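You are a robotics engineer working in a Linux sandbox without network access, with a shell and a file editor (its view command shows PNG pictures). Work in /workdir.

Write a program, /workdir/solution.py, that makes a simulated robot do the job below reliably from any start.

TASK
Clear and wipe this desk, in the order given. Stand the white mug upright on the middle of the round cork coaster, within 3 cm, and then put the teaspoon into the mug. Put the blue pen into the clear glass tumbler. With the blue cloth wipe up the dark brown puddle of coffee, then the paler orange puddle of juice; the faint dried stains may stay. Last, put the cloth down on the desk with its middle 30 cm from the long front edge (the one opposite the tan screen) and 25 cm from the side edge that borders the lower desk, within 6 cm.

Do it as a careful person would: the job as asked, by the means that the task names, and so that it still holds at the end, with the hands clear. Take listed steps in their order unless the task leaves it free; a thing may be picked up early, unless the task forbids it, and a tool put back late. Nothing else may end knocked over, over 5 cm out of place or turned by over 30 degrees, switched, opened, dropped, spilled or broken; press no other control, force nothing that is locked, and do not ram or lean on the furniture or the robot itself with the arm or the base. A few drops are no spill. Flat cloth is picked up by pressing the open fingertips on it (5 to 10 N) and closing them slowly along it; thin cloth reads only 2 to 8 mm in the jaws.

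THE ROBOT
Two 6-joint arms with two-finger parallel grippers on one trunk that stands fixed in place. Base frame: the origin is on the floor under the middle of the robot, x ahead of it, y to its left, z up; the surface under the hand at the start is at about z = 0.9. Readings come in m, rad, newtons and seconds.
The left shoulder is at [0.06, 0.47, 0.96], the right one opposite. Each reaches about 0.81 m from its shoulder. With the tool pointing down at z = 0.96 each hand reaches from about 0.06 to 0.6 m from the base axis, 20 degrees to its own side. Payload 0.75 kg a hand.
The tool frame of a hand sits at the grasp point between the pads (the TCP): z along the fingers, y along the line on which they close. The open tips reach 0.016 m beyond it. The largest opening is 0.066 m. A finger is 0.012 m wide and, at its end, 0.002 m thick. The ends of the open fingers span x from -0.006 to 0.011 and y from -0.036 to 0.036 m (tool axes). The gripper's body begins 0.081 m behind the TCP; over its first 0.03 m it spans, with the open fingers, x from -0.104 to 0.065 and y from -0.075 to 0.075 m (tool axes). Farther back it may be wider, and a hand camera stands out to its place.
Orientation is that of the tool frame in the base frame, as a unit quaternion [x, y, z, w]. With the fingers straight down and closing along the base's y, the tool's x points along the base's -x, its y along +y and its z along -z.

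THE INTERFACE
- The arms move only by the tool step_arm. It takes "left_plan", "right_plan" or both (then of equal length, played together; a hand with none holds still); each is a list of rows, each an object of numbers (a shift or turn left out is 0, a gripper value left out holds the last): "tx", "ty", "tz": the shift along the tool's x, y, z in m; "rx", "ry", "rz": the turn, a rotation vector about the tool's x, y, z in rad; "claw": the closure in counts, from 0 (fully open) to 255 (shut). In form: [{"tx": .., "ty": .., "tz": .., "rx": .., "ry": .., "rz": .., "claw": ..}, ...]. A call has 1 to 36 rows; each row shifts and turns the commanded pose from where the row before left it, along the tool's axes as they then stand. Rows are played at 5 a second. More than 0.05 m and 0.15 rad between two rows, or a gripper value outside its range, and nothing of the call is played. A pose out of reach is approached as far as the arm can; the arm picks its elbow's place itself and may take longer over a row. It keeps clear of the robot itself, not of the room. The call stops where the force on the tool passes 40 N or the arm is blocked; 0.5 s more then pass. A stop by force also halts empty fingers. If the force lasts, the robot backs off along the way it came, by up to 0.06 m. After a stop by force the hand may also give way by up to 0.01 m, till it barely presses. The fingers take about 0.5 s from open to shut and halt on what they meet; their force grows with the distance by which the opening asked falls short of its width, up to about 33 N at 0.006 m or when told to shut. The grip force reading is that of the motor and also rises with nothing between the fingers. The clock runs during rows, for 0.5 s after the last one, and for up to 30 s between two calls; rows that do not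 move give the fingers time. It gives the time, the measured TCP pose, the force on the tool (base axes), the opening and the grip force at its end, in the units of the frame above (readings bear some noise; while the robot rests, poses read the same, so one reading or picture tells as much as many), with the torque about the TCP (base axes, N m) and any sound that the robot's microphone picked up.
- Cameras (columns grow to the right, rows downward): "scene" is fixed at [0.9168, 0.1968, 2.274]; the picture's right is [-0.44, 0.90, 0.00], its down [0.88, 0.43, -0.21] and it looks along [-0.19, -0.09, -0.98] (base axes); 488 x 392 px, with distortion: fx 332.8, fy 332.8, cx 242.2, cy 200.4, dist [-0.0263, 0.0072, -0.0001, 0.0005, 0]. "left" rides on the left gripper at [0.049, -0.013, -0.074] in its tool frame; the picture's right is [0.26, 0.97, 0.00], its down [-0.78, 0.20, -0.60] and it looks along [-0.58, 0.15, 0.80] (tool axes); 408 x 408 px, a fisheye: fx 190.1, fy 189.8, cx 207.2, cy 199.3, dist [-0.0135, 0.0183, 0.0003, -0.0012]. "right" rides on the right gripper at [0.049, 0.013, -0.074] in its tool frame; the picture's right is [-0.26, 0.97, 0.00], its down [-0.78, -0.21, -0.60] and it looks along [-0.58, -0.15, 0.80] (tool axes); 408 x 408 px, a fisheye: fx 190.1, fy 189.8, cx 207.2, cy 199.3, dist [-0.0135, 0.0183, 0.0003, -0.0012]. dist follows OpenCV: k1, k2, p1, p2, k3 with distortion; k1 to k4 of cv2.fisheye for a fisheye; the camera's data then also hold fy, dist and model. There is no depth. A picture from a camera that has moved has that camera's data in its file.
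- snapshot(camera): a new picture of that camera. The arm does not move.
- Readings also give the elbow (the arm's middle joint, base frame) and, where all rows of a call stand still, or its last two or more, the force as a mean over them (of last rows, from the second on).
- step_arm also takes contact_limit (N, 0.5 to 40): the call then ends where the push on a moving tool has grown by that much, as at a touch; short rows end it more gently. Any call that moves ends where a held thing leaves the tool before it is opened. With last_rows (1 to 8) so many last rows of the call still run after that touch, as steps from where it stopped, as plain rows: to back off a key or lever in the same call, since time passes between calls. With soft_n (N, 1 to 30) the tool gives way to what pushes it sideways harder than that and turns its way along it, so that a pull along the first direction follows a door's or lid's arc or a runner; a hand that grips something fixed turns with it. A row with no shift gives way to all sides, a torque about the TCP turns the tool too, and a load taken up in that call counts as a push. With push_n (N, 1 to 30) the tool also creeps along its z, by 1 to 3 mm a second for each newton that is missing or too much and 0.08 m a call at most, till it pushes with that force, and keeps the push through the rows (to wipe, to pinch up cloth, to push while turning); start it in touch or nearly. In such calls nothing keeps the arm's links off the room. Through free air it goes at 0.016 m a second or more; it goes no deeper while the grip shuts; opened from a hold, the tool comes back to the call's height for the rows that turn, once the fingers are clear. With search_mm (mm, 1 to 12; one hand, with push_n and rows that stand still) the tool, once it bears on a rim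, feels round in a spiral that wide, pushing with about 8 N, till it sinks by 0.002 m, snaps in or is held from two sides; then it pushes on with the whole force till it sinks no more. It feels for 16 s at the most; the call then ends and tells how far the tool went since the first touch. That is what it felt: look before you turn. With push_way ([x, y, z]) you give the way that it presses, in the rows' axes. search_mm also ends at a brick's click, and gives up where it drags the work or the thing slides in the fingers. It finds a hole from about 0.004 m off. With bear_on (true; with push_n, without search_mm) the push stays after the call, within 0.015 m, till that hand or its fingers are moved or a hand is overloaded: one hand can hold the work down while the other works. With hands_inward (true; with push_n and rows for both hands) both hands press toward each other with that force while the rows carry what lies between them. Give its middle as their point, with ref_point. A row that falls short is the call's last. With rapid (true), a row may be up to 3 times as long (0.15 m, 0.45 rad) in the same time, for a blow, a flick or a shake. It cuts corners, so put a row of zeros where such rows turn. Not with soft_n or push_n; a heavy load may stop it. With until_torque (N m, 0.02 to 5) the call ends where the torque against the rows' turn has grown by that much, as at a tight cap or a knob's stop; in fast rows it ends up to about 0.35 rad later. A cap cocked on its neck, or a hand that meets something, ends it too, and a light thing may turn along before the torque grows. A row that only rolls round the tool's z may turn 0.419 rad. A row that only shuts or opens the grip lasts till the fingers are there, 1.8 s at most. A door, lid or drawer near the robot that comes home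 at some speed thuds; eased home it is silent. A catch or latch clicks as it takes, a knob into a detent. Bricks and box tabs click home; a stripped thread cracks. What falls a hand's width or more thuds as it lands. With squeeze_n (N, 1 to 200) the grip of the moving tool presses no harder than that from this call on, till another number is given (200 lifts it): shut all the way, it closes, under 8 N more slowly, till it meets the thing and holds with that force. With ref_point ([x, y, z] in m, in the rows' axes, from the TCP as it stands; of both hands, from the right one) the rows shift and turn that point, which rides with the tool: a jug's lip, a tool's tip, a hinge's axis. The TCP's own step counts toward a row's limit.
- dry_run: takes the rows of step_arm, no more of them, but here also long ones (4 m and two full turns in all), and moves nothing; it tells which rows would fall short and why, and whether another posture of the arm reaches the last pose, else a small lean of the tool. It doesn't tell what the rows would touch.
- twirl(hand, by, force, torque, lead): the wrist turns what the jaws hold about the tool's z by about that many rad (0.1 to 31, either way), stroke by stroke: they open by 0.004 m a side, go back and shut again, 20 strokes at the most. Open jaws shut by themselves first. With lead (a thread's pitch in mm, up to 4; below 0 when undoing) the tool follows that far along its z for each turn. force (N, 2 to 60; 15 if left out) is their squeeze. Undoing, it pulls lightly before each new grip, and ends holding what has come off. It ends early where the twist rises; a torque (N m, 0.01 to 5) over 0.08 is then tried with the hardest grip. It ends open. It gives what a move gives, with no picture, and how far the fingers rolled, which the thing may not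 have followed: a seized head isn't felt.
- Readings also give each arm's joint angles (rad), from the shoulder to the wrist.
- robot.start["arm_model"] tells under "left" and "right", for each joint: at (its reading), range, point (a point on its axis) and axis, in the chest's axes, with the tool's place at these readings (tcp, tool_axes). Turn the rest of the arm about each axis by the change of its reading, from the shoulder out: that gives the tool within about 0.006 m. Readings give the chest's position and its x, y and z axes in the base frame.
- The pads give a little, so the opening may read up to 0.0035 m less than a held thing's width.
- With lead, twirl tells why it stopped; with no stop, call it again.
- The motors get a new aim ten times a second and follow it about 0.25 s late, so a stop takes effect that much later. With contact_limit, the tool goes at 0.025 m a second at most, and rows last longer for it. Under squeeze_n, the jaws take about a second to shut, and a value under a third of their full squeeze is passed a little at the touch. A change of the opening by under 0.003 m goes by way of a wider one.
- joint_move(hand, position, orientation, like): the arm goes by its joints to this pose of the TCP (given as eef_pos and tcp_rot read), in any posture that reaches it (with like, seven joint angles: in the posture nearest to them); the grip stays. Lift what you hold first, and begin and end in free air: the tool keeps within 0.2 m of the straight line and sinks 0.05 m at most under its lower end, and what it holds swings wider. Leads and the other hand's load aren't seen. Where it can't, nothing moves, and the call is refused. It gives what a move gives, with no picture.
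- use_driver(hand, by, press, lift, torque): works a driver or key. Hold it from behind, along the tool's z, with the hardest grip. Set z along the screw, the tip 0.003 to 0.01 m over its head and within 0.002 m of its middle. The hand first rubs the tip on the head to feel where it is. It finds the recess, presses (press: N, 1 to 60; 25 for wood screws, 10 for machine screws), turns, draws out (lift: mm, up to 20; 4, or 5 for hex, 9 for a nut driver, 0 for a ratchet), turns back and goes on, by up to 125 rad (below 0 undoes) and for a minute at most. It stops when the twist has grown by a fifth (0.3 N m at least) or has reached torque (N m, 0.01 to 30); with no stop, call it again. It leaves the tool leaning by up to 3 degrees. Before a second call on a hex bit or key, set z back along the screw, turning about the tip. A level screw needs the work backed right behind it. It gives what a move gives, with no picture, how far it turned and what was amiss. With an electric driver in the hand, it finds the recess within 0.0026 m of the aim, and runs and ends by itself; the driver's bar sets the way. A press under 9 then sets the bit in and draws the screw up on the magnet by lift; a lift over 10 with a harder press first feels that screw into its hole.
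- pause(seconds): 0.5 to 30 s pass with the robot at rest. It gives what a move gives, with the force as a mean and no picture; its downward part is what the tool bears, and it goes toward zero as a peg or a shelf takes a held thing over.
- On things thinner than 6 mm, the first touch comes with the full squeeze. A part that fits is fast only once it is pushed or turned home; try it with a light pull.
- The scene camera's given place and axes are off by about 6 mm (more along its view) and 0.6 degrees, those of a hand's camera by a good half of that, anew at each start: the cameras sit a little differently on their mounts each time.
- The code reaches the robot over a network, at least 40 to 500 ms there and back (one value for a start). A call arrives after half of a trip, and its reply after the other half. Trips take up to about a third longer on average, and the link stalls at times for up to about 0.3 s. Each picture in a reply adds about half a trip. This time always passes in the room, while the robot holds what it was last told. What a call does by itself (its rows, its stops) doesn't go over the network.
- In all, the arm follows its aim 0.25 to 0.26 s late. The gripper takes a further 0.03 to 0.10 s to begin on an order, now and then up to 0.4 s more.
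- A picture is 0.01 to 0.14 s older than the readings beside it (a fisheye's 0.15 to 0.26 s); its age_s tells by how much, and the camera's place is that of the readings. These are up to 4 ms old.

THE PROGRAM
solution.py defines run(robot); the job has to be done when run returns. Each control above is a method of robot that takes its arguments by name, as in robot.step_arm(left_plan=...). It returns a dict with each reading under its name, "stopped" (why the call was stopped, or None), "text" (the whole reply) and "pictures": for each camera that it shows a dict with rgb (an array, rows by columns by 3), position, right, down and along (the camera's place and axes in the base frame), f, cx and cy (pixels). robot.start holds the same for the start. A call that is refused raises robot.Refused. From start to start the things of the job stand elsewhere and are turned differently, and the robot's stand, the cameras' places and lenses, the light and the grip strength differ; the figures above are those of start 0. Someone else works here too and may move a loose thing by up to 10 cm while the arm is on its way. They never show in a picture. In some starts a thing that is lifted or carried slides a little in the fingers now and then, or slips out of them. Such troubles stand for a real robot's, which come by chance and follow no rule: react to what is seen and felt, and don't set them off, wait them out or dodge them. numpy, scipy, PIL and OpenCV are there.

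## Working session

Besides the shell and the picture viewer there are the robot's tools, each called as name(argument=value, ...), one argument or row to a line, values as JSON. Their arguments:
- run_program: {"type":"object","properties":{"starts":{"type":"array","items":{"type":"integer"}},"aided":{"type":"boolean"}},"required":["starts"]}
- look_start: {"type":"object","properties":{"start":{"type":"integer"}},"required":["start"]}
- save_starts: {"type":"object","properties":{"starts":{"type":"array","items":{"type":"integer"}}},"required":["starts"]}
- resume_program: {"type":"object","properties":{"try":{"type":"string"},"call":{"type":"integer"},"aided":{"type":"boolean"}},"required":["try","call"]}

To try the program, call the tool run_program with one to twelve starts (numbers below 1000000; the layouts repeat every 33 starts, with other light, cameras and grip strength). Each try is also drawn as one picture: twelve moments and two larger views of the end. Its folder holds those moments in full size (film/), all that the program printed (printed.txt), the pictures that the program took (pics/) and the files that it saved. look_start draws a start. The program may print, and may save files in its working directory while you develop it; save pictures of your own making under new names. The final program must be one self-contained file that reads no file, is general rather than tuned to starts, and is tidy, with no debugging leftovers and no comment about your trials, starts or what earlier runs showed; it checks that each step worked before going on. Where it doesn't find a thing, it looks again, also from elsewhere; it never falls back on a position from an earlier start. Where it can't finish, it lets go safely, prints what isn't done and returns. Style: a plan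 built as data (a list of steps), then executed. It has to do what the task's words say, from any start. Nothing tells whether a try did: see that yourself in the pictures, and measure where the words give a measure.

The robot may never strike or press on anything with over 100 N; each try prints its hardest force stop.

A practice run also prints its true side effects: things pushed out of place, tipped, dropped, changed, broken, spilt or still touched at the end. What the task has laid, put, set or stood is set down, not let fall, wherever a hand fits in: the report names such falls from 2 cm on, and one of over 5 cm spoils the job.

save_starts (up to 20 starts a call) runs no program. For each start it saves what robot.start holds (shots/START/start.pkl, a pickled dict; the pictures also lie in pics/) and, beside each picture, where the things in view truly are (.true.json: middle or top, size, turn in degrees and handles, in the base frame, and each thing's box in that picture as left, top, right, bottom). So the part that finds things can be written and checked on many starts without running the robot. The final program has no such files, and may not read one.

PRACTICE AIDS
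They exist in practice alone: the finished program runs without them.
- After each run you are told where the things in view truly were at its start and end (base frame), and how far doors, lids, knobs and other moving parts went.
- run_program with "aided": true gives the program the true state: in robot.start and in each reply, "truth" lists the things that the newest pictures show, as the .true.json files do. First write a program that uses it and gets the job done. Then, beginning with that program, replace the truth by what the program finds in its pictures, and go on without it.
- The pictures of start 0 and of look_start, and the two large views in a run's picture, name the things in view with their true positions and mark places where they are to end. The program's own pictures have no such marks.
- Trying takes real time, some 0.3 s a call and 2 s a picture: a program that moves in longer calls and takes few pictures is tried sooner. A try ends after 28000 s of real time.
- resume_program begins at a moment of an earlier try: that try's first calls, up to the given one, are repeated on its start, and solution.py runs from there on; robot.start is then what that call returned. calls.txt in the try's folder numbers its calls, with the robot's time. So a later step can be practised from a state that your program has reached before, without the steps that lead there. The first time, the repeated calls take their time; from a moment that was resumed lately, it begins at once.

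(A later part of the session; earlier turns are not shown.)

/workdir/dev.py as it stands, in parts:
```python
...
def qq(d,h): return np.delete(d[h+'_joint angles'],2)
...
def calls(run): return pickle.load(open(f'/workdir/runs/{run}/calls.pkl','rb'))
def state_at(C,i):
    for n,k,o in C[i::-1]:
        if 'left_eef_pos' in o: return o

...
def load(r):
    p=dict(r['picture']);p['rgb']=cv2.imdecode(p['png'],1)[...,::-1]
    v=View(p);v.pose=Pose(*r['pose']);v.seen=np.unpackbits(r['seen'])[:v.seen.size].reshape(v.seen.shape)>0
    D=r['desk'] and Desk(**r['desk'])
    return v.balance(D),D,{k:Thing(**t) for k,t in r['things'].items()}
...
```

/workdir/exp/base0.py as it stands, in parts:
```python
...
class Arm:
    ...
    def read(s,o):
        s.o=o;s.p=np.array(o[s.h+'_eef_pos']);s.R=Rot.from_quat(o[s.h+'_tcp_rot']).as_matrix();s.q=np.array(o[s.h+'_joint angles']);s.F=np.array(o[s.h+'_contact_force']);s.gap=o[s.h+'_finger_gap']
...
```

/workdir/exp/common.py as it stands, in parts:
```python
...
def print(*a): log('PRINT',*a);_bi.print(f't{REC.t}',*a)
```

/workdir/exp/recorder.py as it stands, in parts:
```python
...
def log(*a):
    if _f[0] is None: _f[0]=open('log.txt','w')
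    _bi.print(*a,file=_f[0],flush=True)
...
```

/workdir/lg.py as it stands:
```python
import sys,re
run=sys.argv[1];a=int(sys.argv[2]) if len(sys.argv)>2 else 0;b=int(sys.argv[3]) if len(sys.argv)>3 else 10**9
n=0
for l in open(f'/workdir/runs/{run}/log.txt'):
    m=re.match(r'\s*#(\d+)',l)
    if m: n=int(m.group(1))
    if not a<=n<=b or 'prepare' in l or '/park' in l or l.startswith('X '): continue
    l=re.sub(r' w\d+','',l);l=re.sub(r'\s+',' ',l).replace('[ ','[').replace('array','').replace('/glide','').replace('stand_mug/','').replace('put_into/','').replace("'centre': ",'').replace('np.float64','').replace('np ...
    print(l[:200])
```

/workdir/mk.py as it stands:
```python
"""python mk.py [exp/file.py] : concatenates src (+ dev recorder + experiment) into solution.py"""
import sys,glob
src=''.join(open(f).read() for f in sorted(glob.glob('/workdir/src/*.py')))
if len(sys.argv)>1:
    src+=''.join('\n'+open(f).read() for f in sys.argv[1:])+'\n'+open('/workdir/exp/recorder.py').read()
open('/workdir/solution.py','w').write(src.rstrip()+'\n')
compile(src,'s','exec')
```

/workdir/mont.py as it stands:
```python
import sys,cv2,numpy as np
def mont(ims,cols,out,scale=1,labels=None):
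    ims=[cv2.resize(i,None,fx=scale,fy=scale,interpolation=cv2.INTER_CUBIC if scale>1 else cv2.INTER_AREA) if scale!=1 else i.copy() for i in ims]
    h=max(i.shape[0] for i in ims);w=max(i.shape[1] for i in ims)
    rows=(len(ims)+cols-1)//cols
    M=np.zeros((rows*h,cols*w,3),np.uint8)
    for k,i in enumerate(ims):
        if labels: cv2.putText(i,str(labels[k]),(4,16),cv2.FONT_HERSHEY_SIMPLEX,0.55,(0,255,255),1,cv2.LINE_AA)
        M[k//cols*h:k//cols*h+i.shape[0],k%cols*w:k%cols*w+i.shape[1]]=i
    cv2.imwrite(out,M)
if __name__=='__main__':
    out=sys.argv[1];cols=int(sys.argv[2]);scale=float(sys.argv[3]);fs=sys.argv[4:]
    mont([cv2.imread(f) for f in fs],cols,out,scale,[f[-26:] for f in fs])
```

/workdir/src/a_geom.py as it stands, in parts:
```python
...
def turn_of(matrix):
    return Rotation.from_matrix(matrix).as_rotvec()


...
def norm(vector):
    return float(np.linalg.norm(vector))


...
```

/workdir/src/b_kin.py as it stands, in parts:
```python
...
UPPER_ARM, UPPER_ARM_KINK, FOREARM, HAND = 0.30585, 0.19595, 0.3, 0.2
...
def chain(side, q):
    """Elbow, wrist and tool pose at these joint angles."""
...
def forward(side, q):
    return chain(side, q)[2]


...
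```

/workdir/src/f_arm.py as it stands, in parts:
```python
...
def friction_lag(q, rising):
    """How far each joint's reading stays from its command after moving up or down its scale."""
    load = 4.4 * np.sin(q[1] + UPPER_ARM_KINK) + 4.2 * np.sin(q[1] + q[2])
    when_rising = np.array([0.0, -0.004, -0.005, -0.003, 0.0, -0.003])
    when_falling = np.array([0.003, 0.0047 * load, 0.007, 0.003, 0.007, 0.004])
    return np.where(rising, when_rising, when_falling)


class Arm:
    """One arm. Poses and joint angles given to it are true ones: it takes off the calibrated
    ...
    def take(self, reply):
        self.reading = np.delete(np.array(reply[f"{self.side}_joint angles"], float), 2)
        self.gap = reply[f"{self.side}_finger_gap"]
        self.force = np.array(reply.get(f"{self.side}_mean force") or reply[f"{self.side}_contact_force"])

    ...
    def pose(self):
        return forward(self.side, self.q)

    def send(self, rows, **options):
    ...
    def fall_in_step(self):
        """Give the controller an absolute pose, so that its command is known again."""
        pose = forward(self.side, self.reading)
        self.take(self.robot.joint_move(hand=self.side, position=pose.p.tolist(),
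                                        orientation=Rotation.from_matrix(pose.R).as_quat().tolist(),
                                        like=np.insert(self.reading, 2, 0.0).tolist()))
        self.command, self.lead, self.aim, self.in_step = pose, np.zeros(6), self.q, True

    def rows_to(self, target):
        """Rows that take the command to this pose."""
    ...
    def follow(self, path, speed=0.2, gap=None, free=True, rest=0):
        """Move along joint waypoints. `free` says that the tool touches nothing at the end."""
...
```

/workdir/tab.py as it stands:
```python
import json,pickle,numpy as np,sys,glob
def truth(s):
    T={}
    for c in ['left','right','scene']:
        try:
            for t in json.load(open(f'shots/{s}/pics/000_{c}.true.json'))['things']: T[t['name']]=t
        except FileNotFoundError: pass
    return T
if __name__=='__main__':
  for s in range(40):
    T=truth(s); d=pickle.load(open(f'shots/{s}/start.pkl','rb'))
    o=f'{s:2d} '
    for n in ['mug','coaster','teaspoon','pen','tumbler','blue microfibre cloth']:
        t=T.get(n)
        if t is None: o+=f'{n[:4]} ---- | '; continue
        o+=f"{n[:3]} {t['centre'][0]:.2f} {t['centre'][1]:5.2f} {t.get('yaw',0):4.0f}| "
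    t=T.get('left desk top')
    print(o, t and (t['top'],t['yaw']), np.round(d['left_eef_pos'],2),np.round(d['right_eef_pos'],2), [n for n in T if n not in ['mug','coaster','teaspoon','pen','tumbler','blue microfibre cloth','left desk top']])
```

View /workdir/v/a.png

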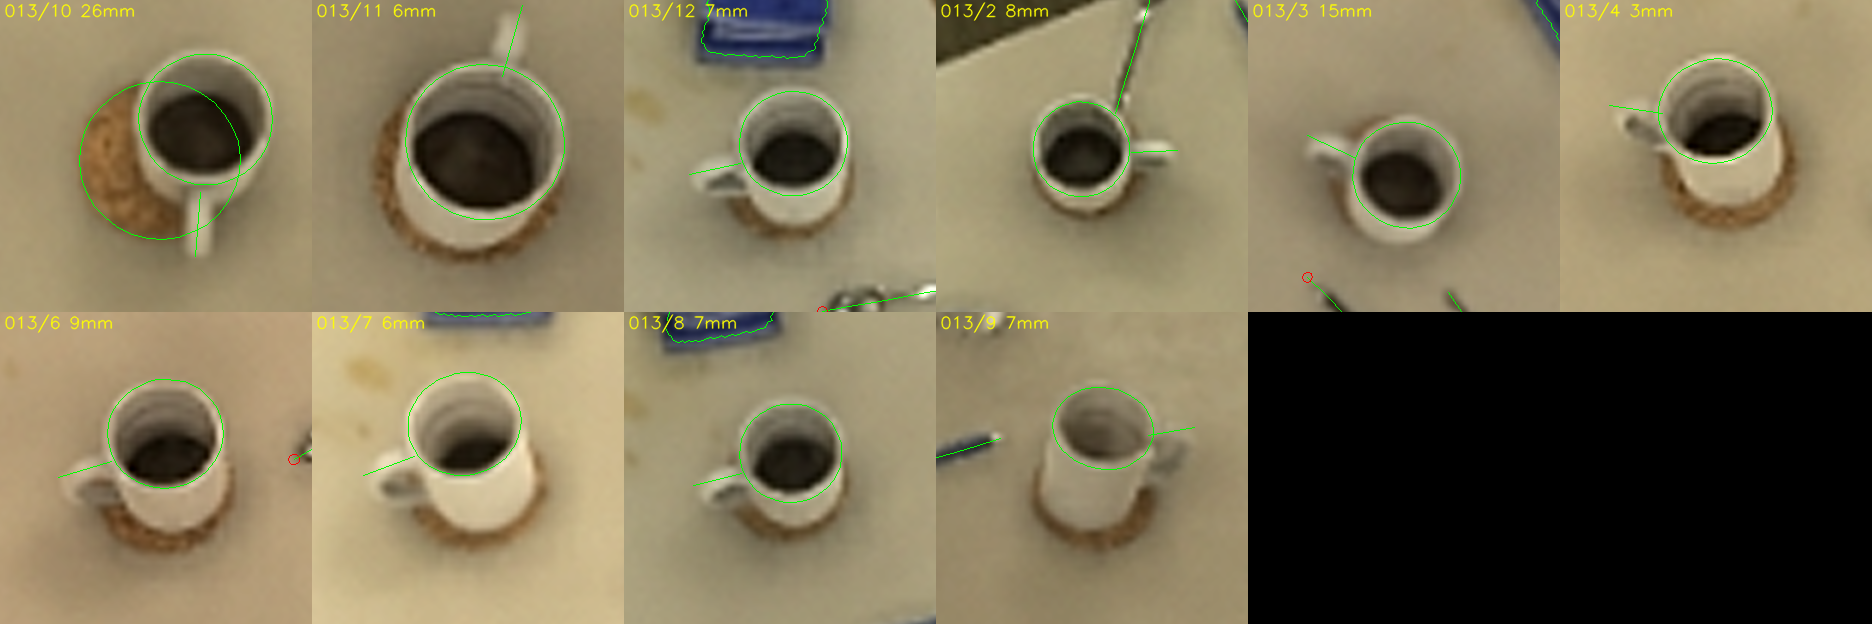

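```bash
cd /workdir && python lg.py 013_start10 30 100 | grep -v MAP | cut -c1-165 | grep -v 'PRINT' | sed 's/step_arm stopped in//; s/(the readings.*//' | head -70
```

```text
PLAN mug right cost 0.88 tilt 50 [0.95 0.2 1.81 -0.98 0.62 1.36] -> [0.7 0.68 1.02 0.12 0.58 -0.16] 
 #33 t70.7 reach_for/travel right p [0.415 -0.12 1.046] err [1 0 2] F [0.6 -1. 6. ] gap 0.0401 
 GLANCE scene ['mug'] {'mug': (([2, 0]), (0.43), -0.87)} true [3 -1] 
 GLANCE hand ['mug'] {'mug': (([-1, -1]), (0.78), -2.27)} true [3 -1] 
 #36 t73.8 stand_mug right p [0.434 -0.113 0.99 ] err [-1 1 5] F [0.4 3.1 9.1] gap 0.0401 
 #37 t76.5 take right grip (0.0, 4) p [0.435 -0.114 0.988] gap 0.0098 
 #38 t78.4 take right p [0.435 -0.114 1.005] err [-1 0 -15] F [1.1 1.2 -12.4] gap 0.0068 
 held mug off [9 9 -8] {[0.464, -0.155, 0.959], 'yaw': -45.0, 'tilt': 11, 'foot_top_z': [0.903, 1.014]} 
 #39 t81.5 bring_to/carry right p [0.577 -0.02 1.006] err [0 0 -10] F [-23.7 -18.3 -8.6] gap 0.0067 
 held mug off [4 12 -9] {[0.624, -0.041, 0.959], 'yaw': -13.0, 'tilt': 12, 'foot_top_z': [0.904, 1.015]} 
 #40 t82.6 bring_to/settle right p [0.578 -0.02 1.006] err [1 -1 -10] F [25.8 21.7 -0.5] gap 0.0067 
 held mug off [4 11 -8] {[0.624, -0.042, 0.959], 'yaw': -13.0, 'tilt': 12, 'foot_top_z': [0.903, 1.014]} 
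 #41 t83.7 bring_to/settle right p [0.577 -0.021 1.007] err [1 -1 -9] F [23.6 19.3 -1.7] gap 0.0065 
 held mug off [5 11 -9] {[0.624, -0.043, 0.96], 'yaw': -13.0, 'tilt': 12, 'foot_top_z': [0.905, 1.015]} 
 GLANCE scene ['coaster'] {} true [5 0] 
 GLANCE hand ['coaster'] {'coaster': (([3, 1]), (0.46), 0.0)} true [5 0] 
 #44 t85.5 lower right p [0.577 -0.022 1.006] err [1 -2 3] F [24.4 21.3 1.3] gap 0.0065 
 held mug off [4 11 -9] {[0.624, -0.043, 0.959], 'yaw': -13.0, 'tilt': 12, 'foot_top_z': [0.904, 1.014]} 
 #45 t87.7 lower/touch right p [0.577 -0.018 1. ] err [1 2 8] F [2. 3.1 9.2] gap 0.0053 
 held mug off [9 10 0] {[0.63, -0.04, 0.961], 'yaw': -11.0, 'tilt': 13, 'foot_top_z': [0.9, 1.022]} 
 #46 t88.6 lower/touch right p [0.577 -0.016 0.999] err [1 3 12] F [11.9 12.9 15.1] gap 0.0053 
 held mug off [10 9 1] {[0.631, -0.039, 0.962], 'yaw': -11.0, 'tilt': 13, 'foot_top_z': [0.9, 1.024]} 
 #47 t90.7 let_go right grip (0.04, 4) p [0.577 -0.018 0.993] gap 0.0398 
 #48 t92.8 let_go/withdraw right p [0.559 -0.036 1.055] err [-1 -1 4] F [20.7 17.9 2.6] gap 0.0398 
 #49 t94.7 let_go/withdraw right p [0.54 -0.053 1.108] err [-3 0 4] F [-1.5 -0.1 -8.4] gap 0.0398 
PLAN mug right cost 0.54 tilt 50 [0.76 0.76 0.87 -0.19 0.65 0.25] -> [0.72 0.69 0.99 -0.15 0.59 0.2 ] 
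 #52 t103.8 reach_for/travel right p [0.565 -0.019 1.059] err [2 -3 8] F [-17. -18.8 -6.5] gap 0.0398 
 GLANCE scene ['mug'] {'mug': (([2, 0]), (0.44), 0.09)} true [4 -1] 
 GLANCE hand ['mug'] {} true [4 -1] 
 #55 t106.9 stand_mug right p [0.584 -0.002 0.994] err [2 0 3] F [-18.6 -19.8 -2.7] gap 0.0398 
 #56 t109.5 take right grip (0.0, 4) p [0.585 -0. 0.995] gap 0.0097 
 #57 t111.4 take right p [0.582 -0.002 1.019] err [0 0 -8] F [-3.7 -4.1 -11.9] gap 0.0073 
 held mug off [4 7 -5] {[0.624, -0.026, 0.975], 'yaw': 10.0, 'tilt': 5, 'foot_top_z': [0.922, 1.029]} 
 #58 t112.7 bring_to/carry right p [0.584 -0.023 1.004] err [-2 5 -12] F [26.2 25.3 -0.4] gap 0.0073 
 held mug off [4 6 -3] {[0.626, -0.047, 0.962], 'yaw': 10.0, 'tilt': 5, 'foot_top_z': [0.909, 1.015]} 
 #59 t113.8 bring_to/settle right p [0.586 -0.027 1.009] err [0 1 -7] F [25. 24.1 0. ] gap 0.0073 
 held mug off [4 7 -4] {[0.628, -0.05, 0.967], 'yaw': 10.0, 'tilt': 5, 'foot_top_z': [0.913, 1.021]} 
 #60 t114.7 bring_to/settle right p [0.586 -0.027 1.011] err [-1 1 -6] F [25.8 24.4 -0.1] gap 0.0073 
 held mug off [4 7 -5] {[0.628, -0.05, 0.967], 'yaw': 10.0, 'tilt': 6, 'foot_top_z': [0.913, 1.022]} 
 GLANCE scene ['coaster'] {} true [2 6] 
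 GLANCE hand ['coaster'] {'coaster': (([0, 6]), (0.56), 0.0)} true [2 6] 
 #63 t116.4 lower right p [0.585 -0.027 1.001] err [-2 0 -3] F [23.9 22.9 0.2] gap 0.0073 
 held mug off [4 6 -4] {[0.627, -0.051, 0.958], 'yaw': 10.0, 'tilt': 6, 'foot_top_z': [0.904, 1.012]} 
 #64 t118.1 lower/touch right p [0.588 -0.027 0.999] err [1 1 7] F [8.2 8.6 12.6] gap 0.0073 
 held mug off [3 7 -3] {[0.63, -0.05, 0.958], 'yaw': 10.0, 'tilt': 6, 'foot_top_z': [0.903, 1.013]} 
 #65 t119.0 lower/touch right p [0.588 -0.027 0.998] err [2 1 11] F [11.4 12.2 16.3] gap 0.0073 
 held mug off [3 7 -2] {[0.631, -0.049, 0.958], 'yaw': 10.0, 'tilt': 7, 'foot_top_z': [0.903, 1.013]} 
 #66 t121.2 let_go right grip (0.04, 4) p [0.587 -0.027 0.992] gap 0.0402 
 #67 t123.2 let_go/withdraw right p [0.567 -0.042 1.058] err [-2 -1 7] F [20.1 18.2 3.6] gap 0.0398 
 #68 t125.2 let_go/withdraw right p [0.548 -0.056 1.112] err [0 -1 5] F [1.2 -0.1 -8.4] gap 0.0398 
PLAN mug right cost 0.78 tilt 40 [0.67 0.8 0.73 0.16 0.93 -0.25] -> [1.31 -0.78 2.59 0.09 0.64 -0.14] 
 #71 t134.0 reach_for/travel right p [0.569 -0.042 1.046] err [3 -2 -3] F [-22.9 -19. -8.2] gap 0.0398 
 GLANCE scene ['mug'] {'mug': (([3, 1]), (0.43), 0.35)} true [5 -1] 
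 GLANCE hand ['mug'] {} true [5 -1] 
 #74 t137.2 stand_mug right p [0.578 -0.024 0.987] err [-1 1 2] F [9.4 6.7 8.2] gap 0.0398 
 #75 t139.3 take right grip (0.0, 4) p [0.577 -0.024 0.986] gap 0.0095 
 #76 t141.2 take right p [0.575 -0.024 1.009] err [-3 1 -11] F [-27. -22.2 -11.6] gap 0.0095 
 held mug off [-2 -4 8] {[0.617, -0.047, 0.978], 'yaw': 14.0, 'tilt': 2, 'foot_top_z': [0.929, 1.027]} 
 !! call 77  row 3 (right hand): the force on the tool passed its limit at 40 N 
 #79 t144.5 come_to_rest/recover/withdraw right p [0.566 -0.026 1.009] err [-1 1 -9] F [-25.7 -21.9 -11.7] gap 0.0059 
 held mug off [5 7 8] {[0.614, -0.039, 0.977], 'yaw': 24.0, 'tilt': 8, 'foot_top_z': [0.92, 1.033]} 
 #80 t145.8 come_to_rest/recover/set_down/carry right p [0.582 -0.03 1.013] err [4 -5 -8] F [-0.1 0.4 -9.3] gap 0.0059 
 held mug off [5 7 6] {[0.631, -0.043, 0.98], 'yaw': 22.0, 'tilt': 10, 'foot_top_z': [0.92, 1.039]} 
 !! call 81  row 2 (right hand): the force on the tool passed its limit at 40 N 
 #83 t148.9 come_to_rest/recover/withdraw right p [0.578 -0.029 1.012] err [-2 0 -5] F [-23.2 -19.9 -10. ] gap 0.0057 
 held mug off [4 6 7] {[0.625, -0.043, 0.979], 'yaw': 23.0, 'tilt': 9, 'foot_top_z': [0.922, 1.037]} 
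 !! call 84  row 3 (right hand): the force on the tool passed its limit at 40 N 
 !! call 86  row 4 (right hand): the force on the tool passed its limit at 40 N 
 #88 t154.7 come_to_rest/recover/withdraw right p [0.576 -0.025 1.007] err [-1 1 -11] F [-14.9 -12.4 -5.5] gap 0.0058 
 held mug off [3 6 7] {[0.622, -0.039, 0.974], 'yaw': 23.0, 'tilt': 8, 'foot_top_z': [0.918, 1.031]} 
```

```bash
cd /workdir && cat > exp/t.py <<'E'
exec(open('/workdir/dev.py').read())
def jac(side,q):
    T=forward(side,q);J=np.zeros((6,6))
    for i in range(6):
        U=forward(side,q+1e-5*np.eye(6)[i]);J[:3,i]=(U.p-T.p)/1e-5;J[3:,i]=turn_of(U.R@T.R.T)/1e-5
    return J
rows=[]
for f in glob.glob('runs/013*/calls.pkl'):
    C=pickle.load(open(f,'rb'));prev=None
    for n,k,o in C:
        if 'left_eef_pos' not in o: continue
        for s in ('left','right'):
            if n=='step_arm' and s+'_plan' in k and prev is not None and o[s+'_finger_gap']>0.035 and o[s+'_eef_pos'][2]>1.02:
                q=qq(o,s);tau=jac(s,q).T@np.r_[o[s+'_contact_force'],o[s+'_moment']]
                rows.append(np.r_[q,q-qq(prev,s),tau,4.4*np.sin(q[1]+UPPER_ARM_KINK)+4.2*np.sin(q[1]+q[2]),norm(o[s+'_contact_force'])])
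        prev=o
R=np.array(rows);print(len(R))
for j in range(6):
    for sg in (1,-1):
        m=sg*R[:,6+j]>0.05;print(j,sg,m.sum(),np.percentile(R[m,12+j],[5,25,50,75,95]).round(2))
for lo,hi in((0,3),(3,4.5),(4.5,6),(6,7),(7,9)):
    m=(R[:,18]>lo)&(R[:,18]<hi);print('load',lo,hi,m.sum(),np.percentile(R[m,13],[3,20,80,97]).round(2),np.percentile(R[m,14],[3,20,80,97]).round(2))
for lo in np.arange(0.5,1.5,0.15):
    m=(R[:,2]>lo)&(R[:,2]<lo+.15)
    if m.any(): print('q2',round(lo,2),m.sum(),np.percentile(R[m,19],[50,90,100]).round())
E
python exp/t.py
```

```text
397
0 1 164 [-3.51 -0.79 -0.25  0.38  1.63]
0 -1 145 [-1.21  0.04  0.29  0.53  2.58]
1 1 156 [-1.76  0.33  1.23  2.27  3.43]
1 -1 172 [-0.49 -0.2   0.05  1.5   4.87]
2 1 147 [-4.67 -3.87 -3.44 -2.92 -1.71]
2 -1 216 [1.53 2.96 4.42 5.83 7.04]
3 1 114 [-0.87 -0.6  -0.01  0.39  0.86]
3 -1 133 [-0.75 -0.37 -0.    0.35  0.85]
4 1 213 [-2.49 -1.55  0.63  3.61  5.71]
4 -1 144 [-2.78 -1.85  0.18  4.08  5.42]
5 1 150 [-0.11 -0.07 -0.04 -0.    0.05]
5 -1 141 [-0.04  0.    0.03  0.07  0.1 ]
load 0 3 147 [-1.49 -0.24  1.34  1.98] [-4.22 -3.7   1.9   3.96]
load 3 4.5 46 [-2.02 -1.28  0.42  1.76] [-4.74 -4.05  3.26  4.11]
load 4.5 6 76 [-2.66  0.12  2.22  3.19] [-5.33 -1.64  4.98  6.43]
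load 6 7 77 [-0.86  1.56  4.35  5.17] [-3.43  3.22  6.41  7.11]
load 7 9 51 [-0.01  1.59  3.48  5.14] [-3.19  3.32  6.72  7.81]
q2 0.5 9 [31. 34. 35.]
q2 0.65 42 [28. 32. 35.]
q2 0.8 43 [24. 30. 33.]
q2 0.95 43 [20. 24. 27.]
q2 1.1 20 [20. 24. 25.]
q2 1.25 8 [ 9. 20. 20.]
q2 1.4 114 [13. 15. 17.]
```

```bash
cd /workdir && cat > exp/t.py <<'E'
exec(open('/workdir/dev.py').read())
def jac(side,q):
    T=forward(side,q);J=np.zeros((6,6))
    for i in range(6):
        U=forward(side,q+1e-5*np.eye(6)[i]);J[:3,i]=(U.p-T.p)/1e-5;J[3:,i]=turn_of(U.R@T.R.T)/1e-5
    return J
rows=[]
for f in glob.glob('runs/013*/calls.pkl'):
    C=pickle.load(open(f,'rb'));prev=None
    for n,k,o in C:
        if 'left_eef_pos' not in o: continue
        for s in ('left','right'):
            if n=='step_arm' and s+'_plan' in k and prev is not None and o[s+'_finger_gap']>0.035 and o[s+'_eef_pos'][2]>1.02:
                q=qq(o,s);J=jac(s,q);F=np.array(o[s+'_contact_force']);M=np.array(o[s+'_moment'])
                e,w,T=chain(s,q);Jw=np.stack([(chain(s,q+1e-5*np.eye(6)[i])[1]-w)/1e-5 for i in range(3)],1)
                rows.append(np.r_[q,q-qq(prev,s),J[:3].T@F,J[3:].T@M,Jw.T@F,4.4*np.sin(q[1]+UPPER_ARM_KINK)+4.2*np.sin(q[1]+q[2]),norm(F),norm(M)])
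        prev=o
R=np.array(rows);print(len(R),np.percentile(R[:,-1],[50,90,100]))
for j in range(3):
    for sg in (1,-1):
        m=sg*R[:,6+j]>0.05;print(j,sg,m.sum(),'tcp',np.percentile(R[m,12+j],[5,25,50,75,95]).round(2),'M',np.percentile(R[m,18+j],[5,50,95]).round(2),'wrist',np.percentile(R[m,24+j],[5,25,50,75,95]).round(2))
for lo in np.arange(0.5,2.3,0.15):
    m=(R[:,2]>lo)&(R[:,2]<lo+.15)
    if m.sum()>3: print('q2',round(lo,2),m.sum(),'F',np.percentile(R[m,-2],[50,90,100]).round(),'tau1',np.percentile(R[m,25],[0,10,90,100]).round(2),'tau2',np.percentile(R[m,26],[0,10,90,100]).round(2))
for run,i in (('013_start5',44),('013_start10',77),('013_start10',81),('013_start10',84)):
    C=calls(run);a=state_at(C,i-1);o=C[i][2]
    print(run,qq(a,'right').round(2),a['right_contact_force'],'->',qq(o,'right').round(2),o['right_contact_force'],[np.round([r.get(x,0) for x in('tx','ty','tz')],3).tolist() for r in C[i][1]['right_plan'][:4]])
print(o['text'][:700])
E
python exp/t.py
```

```text
397 [0.3942 0.4622 0.5292]
0 1 164 tcp [-3.67 -0.89 -0.28  0.39  1.79] M [-0.26  0.04  0.27] wrist [-0.8  -0.46 -0.3  -0.14  0.12]
0 -1 145 tcp [-1.33  0.02  0.31  0.49  2.81] M [-0.3   0.    0.25] wrist [-0.22  0.1   0.24  0.35  0.58]
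1 1 156 tcp [-2.08  0.34  1.33  2.26  3.48] M [-0.41  0.17  0.45] wrist [-2.61 -2.15 -1.8  -1.45 -0.83]
1 -1 172 tcp [-0.78 -0.21  0.26  1.85  5.17] M [-0.44 -0.29  0.41] wrist [1.35 1.73 2.11 2.53 4.19]
2 1 147 tcp [-4.96 -4.02 -3.24 -2.79 -2.04] M [-0.43  0.22  0.44] wrist [-2.37 -2.02 -1.71 -1.24 -0.88]
2 -1 216 tcp [1.75 3.3  4.59 5.75 7.29] M [-0.44 -0.32  0.42] wrist [0.39 1.37 1.86 2.44 2.8 ]
q2 0.5 9 F [31. 34. 35.] tau1 [-2.66 -2.56 -1.47 -0.97] tau2 [0.22 0.24 1.01 1.14]
q2 0.65 42 F [28. 32. 35.] tau1 [-2.84 -2.66 -1.14  4.2 ] tau2 [0.69 0.84 1.86 2.28]
q2 0.8 43 F [24. 30. 33.] tau1 [-3.   -2.41  4.2   4.65] tau2 [-1.14  0.49  2.61  2.8 ]
q2 0.95 43 F [20. 24. 27.] tau1 [-2.99 -2.42  4.2   4.7 ] tau2 [-1.88 -0.74  2.65  2.95]
q2 1.1 20 F [20. 24. 25.] tau1 [-2.33 -1.91  1.16  4.1 ] tau2 [-1.79  0.12  2.47  2.72]
q2 1.25 8 F [ 9. 20. 20.] tau1 [-2.14 -1.95  3.82  3.92] tau2 [-1.39  0.26  2.8   2.83]
q2 1.4 114 F [13. 15. 17.] tau1 [-2.36 -1.27  2.49  3.85] tau2 [-2.11 -1.69  2.52  2.86]
q2 1.55 23 F [15. 18. 19.] tau1 [-2.35 -2.25  2.88  3.4 ] tau2 [-2.46 -2.26  2.55  2.9 ]
q2 1.7 16 F [ 8. 15. 17.] tau1 [-2.35 -1.79  2.37  2.51] tau2 [-2.5  -2.41  1.39  2.56]
q2 1.85 32 F [12. 14. 17.] tau1 [-2.11 -1.57  2.53  2.77] tau2 [-2.45 -2.18  2.71  3.08]
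q2 2.0 31 F [12. 14. 14.] tau1 [-2.18 -1.45  2.19  2.63] tau2 [-2.82 -2.31  2.47  3.4 ]
q2 2.15 9 F [11. 13. 14.] tau1 [-1.14 -0.43  2.29  2.33] tau2 [-2.21 -2.08 -1.24 -0.99]
013_start5 [ 0.52  0.92  0.5   0.3   0.91 -0.29] [28.1, 16.8, -0.3] -> [ 0.53  0.89  0.55  0.3   0.89 -0.28] [-31.9, -17.3, -10.5] [[0.014, 0.004, 0.007], [0.005, 0.011, -0.003], [0.007, 0.017, -0.005], [0.007, 0.016, -0.006]]
013_start10 [ 0.68  0.83  0.58  0.13  1.04 -0.28] [-27.0, -22.2, -11.6] -> [ 0.68  0.79  0.7   0.14  0.99 -0.29] [-22.2, -17.9, -7.0] [[-0.007, 0.005, -0.022], [0.01, 0.004, -0.008], [0.016, -0.005, -0.013], [0.014, 0.007, -0.012]]
013_start10 [ 0.67  0.85  0.53  0.12  1.07 -0.26] [-0.1, 0.4, -9.3] -> [ 0.68  0.84  0.58  0.13  1.03 -0.27] [-27.2, -21.8, -10.9] [[0.006, 0.009, 0.009], [0.004, 0.004, 0.006]]
013_start10 [ 0.68  0.91  0.41  0.13  1.17 -0.25] [-23.2, -19.9, -10.0] -> [ 0.68  0.9   0.48  0.13  1.11 -0.26] [-27.4, -21.5, -9.4] [[-0.016, 0.002, -0.023], [-0.004, 0.003, -0.002], [0.0, 0.0, 0.0]]
t: 150.1
left_eef_pos: [0.2077, 0.3962, 1.2265]
left_tcp_rot: [0.205, 0.974, -0.047, 0.079]
left_contact_force: [-0.2, -0.2, -0.1]
left_moment: [0.03, 0.06, -0.01]
left_finger_gap: 0.066
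left_grip_force: 0.1
left_joint angles: [0.384, -0.569, 0.0, 1.504, 0.072, 2.032, 0.005]
left_elbow: [-0.0415, 0.5124, 1.2466]
right_eef_pos: [0.5805, -0.0212, 0.995]
right_tcp_rot: [-0.419, 0.849, 0.13, 0.294]
right_contact_force: [-27.4, -21.5, -9.4]
right_moment: [0.12, -0.17, -0.05]
right_finger_gap: 0.006
right_grip_force: 20.5
right_joint angles: [0.677, 0.902, 0.0, 0.485, 0.134, 1.112, -0.258]
right_elbow: [0.2705, -0.2986, 1.1009]
right joints allow a turn about the tool's z of: [3.316, -2.793]
chest
```

```bash
cd /workdir && cat > exp/e7.py <<'E'
def run(robot):
    arm=Arm(robot,'left');arm.fall_in_step()
    def Q(q2,lift=0.0):
        q1=1.05-0.5*q2-lift
        return np.array([0.3,q1,q2,0,2.4-q1-q2,0])
    def go(path,sp,tag):
        try: arm.follow(path,sp);r='ok'
        except Setback as e: r='STOP';arm.fall_in_step()
        log('R',tag,r,arm.q[1:3].round(2),round(norm(arm.force)),arm.pose.p.round(2));return r
    log(arm.pose.p)
    mid=np.array([0.3,-0.3,1.2,0,1.5,0])
    if Arm.__dict__ and forward('left',Q(0.4)).p[2]<0.98: log('low')
    up=0.22
    go(np.linspace(arm.q,mid,10),0.2,'mid');go(np.linspace(mid,Q(1.0,up),10),0.2,'in')
    for n,sp in ((4,None),(8,None),(16,None),(32,None)):
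        for a,b in ((1.0,0.4),(0.4,1.0)):
            path=np.linspace(Q(a,up),Q(b,up),20)
            P=[forward('left',q) for q in path];eff=sum(max(norm(y.p-x.p),0.33*norm(turn_of(x.R.T@y.R))) for x,y in zip(P,P[1:]))
            rows=[]
            for q in np.linspace(Q(a,up),Q(b,up),n+1)[1:]:
                arm.rising=np.array([1,b<a,b>a,1,b<a,1],bool)
                rows+=arm.rows_to(forward('left',q-friction_lag(q,arm.rising)))
            try: arm.send(rows);r='ok'
            except Setback: r='STOP';arm.fall_in_step()
            log('R',n,'out' if b<a else 'in',r,arm.q[1:3].round(2),round(norm(arm.force)))
            if r!='ok':
                T=forward('left',Q(b,up))
                o=robot.joint_move(hand='left',position=T.p.tolist(),orientation=Rotation.from_matrix(T.R).as_quat().tolist(),like=np.insert(Q(b,up),2,0).tolist());arm.take(o);log('R   jm',o['stopped'],arm.q[1:3].round(2));arm.fall_in_step()
    for q2 in (0.85,0.7,0.6,0.5,0.4,0.33,0.4,0.5,0.6,0.7,0.85,1.0):
        go(np.linspace(arm.aim,Q(q2,up),5),0.02,f'step{q2}')
    for q2 in (0.35,1.0,0.35,1.0):
        T=forward('left',Q(q2,up));t=REC.t
        o=robot.joint_move(hand='left',position=T.p.tolist(),orientation=Rotation.from_matrix(T.R).as_quat().tolist(),like=np.insert(Q(q2,up),2,0).tolist());arm.take(o);log('R jm',q2,o['stopped'],arm.q[1:3].round(2),round(REC.t-t,1))
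E
python mk.py exp/common.py exp/e7.py; python - <<'E'
exec(open('/workdir/dev.py').read())
for q2 in (1.0,0.4):
    q1=1.05-0.5*q2-0.22;print(chain('left',np.array([0.3,q1,q2,0,2.4-q1-q2,0]))[1:])
E
```

```text
(array([0.485 , 0.3385, 1.2961]), Pose(p=array([0.6141, 0.2986, 1.1486]), R=array([[-0.7045,  0.2955,  0.6453],
       [ 0.2179,  0.9553, -0.1996],
       [-0.6755,  0.    , -0.7374]])))
(array([0.5205, 0.3275, 1.3218]), Pose(p=array([0.6496, 0.2876, 1.1743]), R=array([[-0.7045,  0.2955,  0.6453],
       [ 0.2179,  0.9553, -0.1996],
       [-0.6755,  0.    , -0.7374]])))
```

run_program(
  starts=[5,10,13,14,21],
  aided=true,
)

```text
start 5: the program ran to its end; ended at 60 s after 27 calls; force stops 0; side effects: none; picture: runs/014_start5/film.png
truly, at the start (base frame, m): mug middle [0.462, -0.024, 0.947], turned -45.0 degrees; coaster middle [0.682, -0.093, 0.903], turned 91.0 degrees; teaspoon middle [0.583, 0.062, 0.907], turned 117.0 degrees; pen middle [0.631, 0.144, 0.905], turned 129.0 degrees; tumbler middle [0.691, 0.297, 0.946], turned 71.0 degrees; blue microfibre cloth middle [0.443, -0.251, 0.909], its own corners [[0.557, -0.235, 0.903], [0.531, -0.246, 0.925], [0.529, -0.25, 0.928], [0.556, -0.237, 0.901]], 14% lying open; left desk top top [0.962, -0.113, 0.9], turned -135.0 degrees
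truly, at the end (base frame, m): mug middle [0.462, -0.024, 0.947], turned -45.0 degrees; coaster middle [0.682, -0.093, 0.903], turned 91.0 degrees; teaspoon middle [0.583, 0.062, 0.907], turned 117.0 degrees; pen middle [0.631, 0.144, 0.905], turned 129.0 degrees; tumbler middle [0.691, 0.297, 0.946], turned 71.0 degrees; blue microfibre cloth middle [0.443, -0.251, 0.909], its own corners [[0.557, -0.235, 0.903], [0.531, -0.246, 0.925], [0.529, -0.25, 0.928], [0.556, -0.237, 0.901]], 14% lying open; left desk top top [0.962, -0.113, 0.9], turned -135.0 degrees
end   #27 t60.4 w99

start 10: the program ran to its end; ended at 63 s after 27 calls; force stops 0; side effects: none; picture: runs/014_start10/film.png
truly, at the start (base frame, m): mug middle [0.46, -0.165, 0.947], turned -45.0 degrees; coaster middle [0.611, -0.048, 0.903], turned 149.0 degrees; teaspoon middle [0.402, -0.008, 0.907], turned -36.0 degrees; pen middle [0.5, 0.114, 0.905], turned -107.0 degrees; tumbler middle [0.669, 0.102, 0.946], turned 15.0 degrees; blue microfibre cloth middle [0.372, -0.322, 0.909], its own corners [[0.486, -0.306, 0.903], [0.461, -0.317, 0.925], [0.458, -0.321, 0.928], [0.485, -0.307, 0.901]], 14% lying open; left desk top top [0.891, -0.184, 0.9], turned -135.0 degrees
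truly, at the end (base frame, m): mug middle [0.46, -0.165, 0.947], turned -45.0 degrees; coaster middle [0.611, -0.048, 0.903], turned 149.0 degrees; teaspoon middle [0.402, -0.008, 0.907], turned -36.0 degrees; pen middle [0.5, 0.114, 0.905], turned -107.0 degrees; tumbler middle [0.669, 0.102, 0.946], turned 15.0 degrees; blue microfibre cloth middle [0.372, -0.322, 0.909], its own corners [[0.486, -0.306, 0.903], [0.461, -0.317, 0.925], [0.458, -0.321, 0.928], [0.485, -0.307, 0.901]], 14% lying open; left desk top top [0.891, -0.184, 0.9], turned -135.0 degrees
end   #27 t63.4 w102

start 13: the program ran to its end; ended at 59 s after 27 calls; force stops 0; side effects: none; picture: runs/014_start13/film.png
truly, at the start (base frame, m): mug middle [0.503, -0.154, 0.947], turned -45.0 degrees; coaster middle [0.624, -0.037, 0.903], turned 152.0 degrees; teaspoon middle [0.404, -0.04, 0.907], turned -88.0 degrees; pen middle [0.512, 0.074, 0.905], turned 110.0 degrees; tumbler middle [0.701, 0.112, 0.946], turned 57.0 degrees; blue microfibre cloth middle [0.372, -0.322, 0.909], its own corners [[0.486, -0.306, 0.903], [0.461, -0.317, 0.925], [0.458, -0.321, 0.928], [0.485, -0.307, 0.901]], 14% lying open; left desk top top [0.891, -0.184, 0.9], turned -135.0 degrees
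truly, at the end (base frame, m): mug middle [0.503, -0.154, 0.947], turned -45.0 degrees; coaster middle [0.624, -0.037, 0.903], turned 152.0 degrees; teaspoon middle [0.404, -0.04, 0.907], turned -88.0 degrees; pen middle [0.512, 0.074, 0.905], turned 110.0 degrees; tumbler middle [0.701, 0.112, 0.946], turned 57.0 degrees; blue microfibre cloth middle [0.372, -0.322, 0.909], its own corners [[0.486, -0.306, 0.903], [0.461, -0.317, 0.925], [0.458, -0.321, 0.928], [0.485, -0.307, 0.901]], 14% lying open; left desk top top [0.891, -0.184, 0.9], turned -135.0 degrees
end   #27 t59.1 w97

start 14: the program ran to its end; ended at 70 s after 27 calls; force stops 0; side effects: none; picture: runs/014_start14/film.png
truly, at the start (base frame, m): mug middle [0.528, -0.084, 0.947], turned -45.0 degrees; coaster middle [0.651, -0.142, 0.903], turned -135.0 degrees; teaspoon middle [0.508, 0.045, 0.907], turned -139.0 degrees; pen middle [0.633, 0.145, 0.905], turned 135.0 degrees; tumbler middle [0.698, 0.203, 0.946], turned -95.0 degrees; blue microfibre cloth middle [0.443, -0.251, 0.909], its own corners [[0.557, -0.235, 0.903], [0.531, -0.246, 0.925], [0.529, -0.25, 0.928], [0.556, -0.237, 0.901]], 14% lying open; left desk top top [0.962, -0.113, 0.9], turned -135.0 degrees
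truly, at the end (base frame, m): mug middle [0.528, -0.084, 0.947], turned -45.0 degrees; coaster middle [0.651, -0.142, 0.903], turned -135.0 degrees; teaspoon middle [0.508, 0.045, 0.907], turned -139.0 degrees; pen middle [0.633, 0.145, 0.905], turned 135.0 degrees; tumbler middle [0.698, 0.203, 0.946], turned -95.0 degrees; blue microfibre cloth middle [0.443, -0.251, 0.909], its own corners [[0.557, -0.235, 0.903], [0.531, -0.246, 0.925], [0.529, -0.25, 0.928], [0.556, -0.237, 0.901]], 14% lying open; left desk top top [0.962, -0.113, 0.9], turned -135.0 degrees
end   #27 t69.5 w111

start 21: the program ran to its end; ended at 63 s after 27 calls; force stops 0; side effects: none; picture: runs/014_start21/film.png
truly, at the start (base frame, m): mug middle [0.465, -0.03, 0.947], turned -45.0 degrees; coaster middle [0.68, -0.097, 0.903], turned 19.0 degrees; teaspoon middle [0.514, 0.096, 0.907], turned -21.0 degrees; pen middle [0.62, 0.144, 0.905], turned -43.0 degrees; tumbler middle [0.703, 0.287, 0.946], turned 106.0 degrees; blue microfibre cloth middle [0.443, -0.251, 0.909], its own corners [[0.557, -0.235, 0.903], [0.531, -0.246, 0.925], [0.529, -0.25, 0.928], [0.556, -0.237, 0.901]], 14% lying open; left desk top top [0.962, -0.113, 0.9], turned -135.0 degrees
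truly, at the end (base frame, m): mug middle [0.465, -0.03, 0.947], turned -45.0 degrees; coaster middle [0.68, -0.097, 0.903], turned 19.0 degrees; teaspoon middle [0.514, 0.096, 0.907], turned -21.0 degrees; pen middle [0.62, 0.144, 0.905], turned -43.0 degrees; tumbler middle [0.703, 0.287, 0.946], turned 106.0 degrees; blue microfibre cloth middle [0.443, -0.251, 0.909], its own corners [[0.557, -0.235, 0.903], [0.531, -0.246, 0.925], [0.529, -0.25, 0.928], [0.556, -0.237, 0.901]], 14% lying open; left desk top top [0.962, -0.113, 0.9], turned -135.0 degrees
end   #27 t62.9 w88
```

```bash
cd /workdir && for s in 5 10 13 14 21; do echo "== $s"; grep '^R' runs/014_start$s/log.txt | sed 's/^R //; s/ \[ *[-0-9. ]*[0-9] *[-0-9.]* *[-0-9.]* *\]$//' | tr -s ' ' | tr '\n' ';' ; echo; done; head -12 runs/014_start5/calls.txt | cut -c1-200
```

```text
== 5
mid ok [-0.3 1.21] 17;in ok [0.34 1. ] 23;4 out ok [0.66 0.37] 25;4 in ok [0.35 1. ] 26;8 out ok [0.62 0.45] 31;8 in ok [0.34 1.01] 27;16 out ok [0.64 0.41] 29;16 in ok [0.34 1. ] 27;32 out ok [0.64 0.41] 28;32 in ok [0.35 1. ] 28;step0.85 ok [0.4 0.86] 28;step0.7 ok [0.48 0.7 ] 31;step0.6 ok [0.54 0.58] 33;step0.5 ok [0.57 0.52] 32;step0.4 ok [0.61 0.44] 29;step0.33 ok [0.68 0.31] 19;step0.4 ok [0.66 0.36] 27;step0.5 ok [0.59 0.5 ] 36;step0.6 ok [0.53 0.61] 36;step0.7 ok [0.48 0.7 ] 35;step0.85 ok [0.4 0.85] 31;step1.0 ok [0.33 1. ] 27;jm 0.35 None [0.65 0.38] 1.5;jm 1.0 None [0.38 1. ] 1.5;jm 0.35 None [0.65 0.39] 1.5;jm 1.0 None [0.38 1. ] 1.5;
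== 10
mid ok [-0.3 1.23] 19;in ok [0.35 0.99] 25;4 out ok [0.63 0.42] 30;4 in ok [0.35 1. ] 28;8 out ok [0.64 0.42] 31;8 in ok [0.34 1. ] 28;16 out ok [0.65 0.39] 28;16 in ok [0.35 1. ] 29;32 out ok [0.64 0.41] 30;32 in ok [0.34 1.01] 28;step0.85 ok [0.41 0.86] 30;step0.7 ok [0.48 0.69] 33;step0.6 ok [0.52 0.62] 34;step0.5 ok [0.58 0.5 ] 14;step0.4 ok [0.63 0.39] 28;step0.33 ok [0.68 0.29] 18;step0.4 ok [0.66 0.39] 30;step0.5 ok [0.59 0.49] 36;step0.6 ok [0.52 0.61] 38;step0.7 ok [0.48 0.72] 36;step0.85 ok [0.41 0.83] 32;step1.0 ok [0.33 1. ] 29;jm 0.35 None [0.65 0.4 ] 1.7;jm 1.0 None [0.37 1. ] 1.6;jm 0.35 None [0.65 0.39] 1.6;jm 1.0 None [0.37 1. ] 1.7;
== 13
mid ok [-0.3 1.21] 18;in ok [0.34 1. ] 26;4 out ok [0.66 0.37] 20;4 in ok [0.35 1. ] 29;8 out ok [0.64 0.39] 19;8 in ok [0.34 1.01] 29;16 out ok [0.63 0.43] 33;16 in ok [0.34 1. ] 29;32 out ok [0.65 0.39] 29;32 in ok [0.35 1. ] 29;step0.85 ok [0.4 0.86] 31;step0.7 ok [0.48 0.7 ] 34;step0.6 ok [0.53 0.6 ] 35;step0.5 ok [0.58 0.49] 36;step0.4 ok [0.62 0.41] 23;step0.33 ok [0.67 0.32] 7;step0.4 ok [0.64 0.4 ] 27;step0.5 ok [0.58 0.53] 12;step0.6 ok [0.54 0.58] 39;step0.7 ok [0.49 0.69] 38;step0.85 ok [0.4 0.85] 34;step1.0 ok [0.33 1. ] 30;jm 0.35 None [0.67 0.36] 1.6;jm 1.0 None [0.38 1.01] 1.5;jm 0.35 None [0.67 0.36] 1.5;jm 1.0 None [0.38 1. ] 1.5;
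== 14
mid ok [-0.3 1.2] 17;in ok [0.34 1. ] 23;4 out ok [0.64 0.41] 27;4 in ok [0.35 1.01] 25;8 out ok [0.64 0.39] 15;8 in ok [0.35 1. ] 28;16 out ok [0.63 0.42] 30;16 in ok [0.34 1.01] 27;32 out ok [0.64 0.42] 30;32 in ok [0.34 1.01] 28;step0.85 ok [0.41 0.85] 28;step0.7 ok [0.49 0.69] 32;step0.6 ok [0.53 0.6 ] 33;step0.5 ok [0.58 0.51] 32;step0.4 ok [0.62 0.41] 29;step0.33 ok [0.65 0.35] 15;step0.4 ok [0.64 0.4 ] 5;step0.5 ok [0.6 0.48] 36;step0.6 ok [0.53 0.62] 37;step0.7 ok [0.48 0.7 ] 35;step0.85 ok [0.4 0.85] 31;step1.0 ok [0.33 1. ] 28;jm 0.35 None [0.64 0.39] 1.9;jm 1.0 None [0.37 1.01] 1.8;jm 0.35 None [0.65 0.38] 1.9;jm 1.0 None [0.37 1.01] 2.0;
== 21
mid ok [-0.29 1.21] 16;in ok [0.35 0.98] 19;4 out ok [0.65 0.4 ] 27;4 in ok [0.35 0.98] 27;8 out ok [0.64 0.42] 30;8 in ok [0.34 1.01] 28;16 out ok [0.62 0.44] 32;16 in ok [0.35 1. ] 31;32 out ok [0.68 0.33] 22;32 in ok [0.35 1. ] 30;step0.85 ok [0.4 0.86] 30;step0.7 ok [0.47 0.72] 33;step0.6 ok [0.54 0.58] 35;step0.5 ok [0.57 0.52] 34;step0.4 ok [0.62 0.42] 30;step0.33 ok [0.65 0.37] 27;step0.4 ok [0.65 0.38] 5;step0.5 ok [0.6 0.48] 36;step0.6 ok [0.54 0.61] 37;step0.7 ok [0.48 0.69] 35;step0.85 ok [0.39 0.88] 32;step1.0 ok [0.33 1.01] 29;jm 0.35 None [0.65 0.4 ] 1.8;jm 1.0 None [0.38 0.99] 1.6;jm 0.35 None [0.65 0.39] 1.6;jm 1.0 None [0.38 0.99] 1.7;
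1 1.3 s joint_move
2 3.7 s step_arm
3 6.3 s step_arm
4 7.8 s step_arm
5 9.2 s step_arm
6 11.6 s step_arm
7 13.8 s step_arm
8 17.6 s step_arm
9 21.3 s step_arm
10 28.3 s step_arm
11 35.3 s step_arm
12 37.8 s step_arm
```

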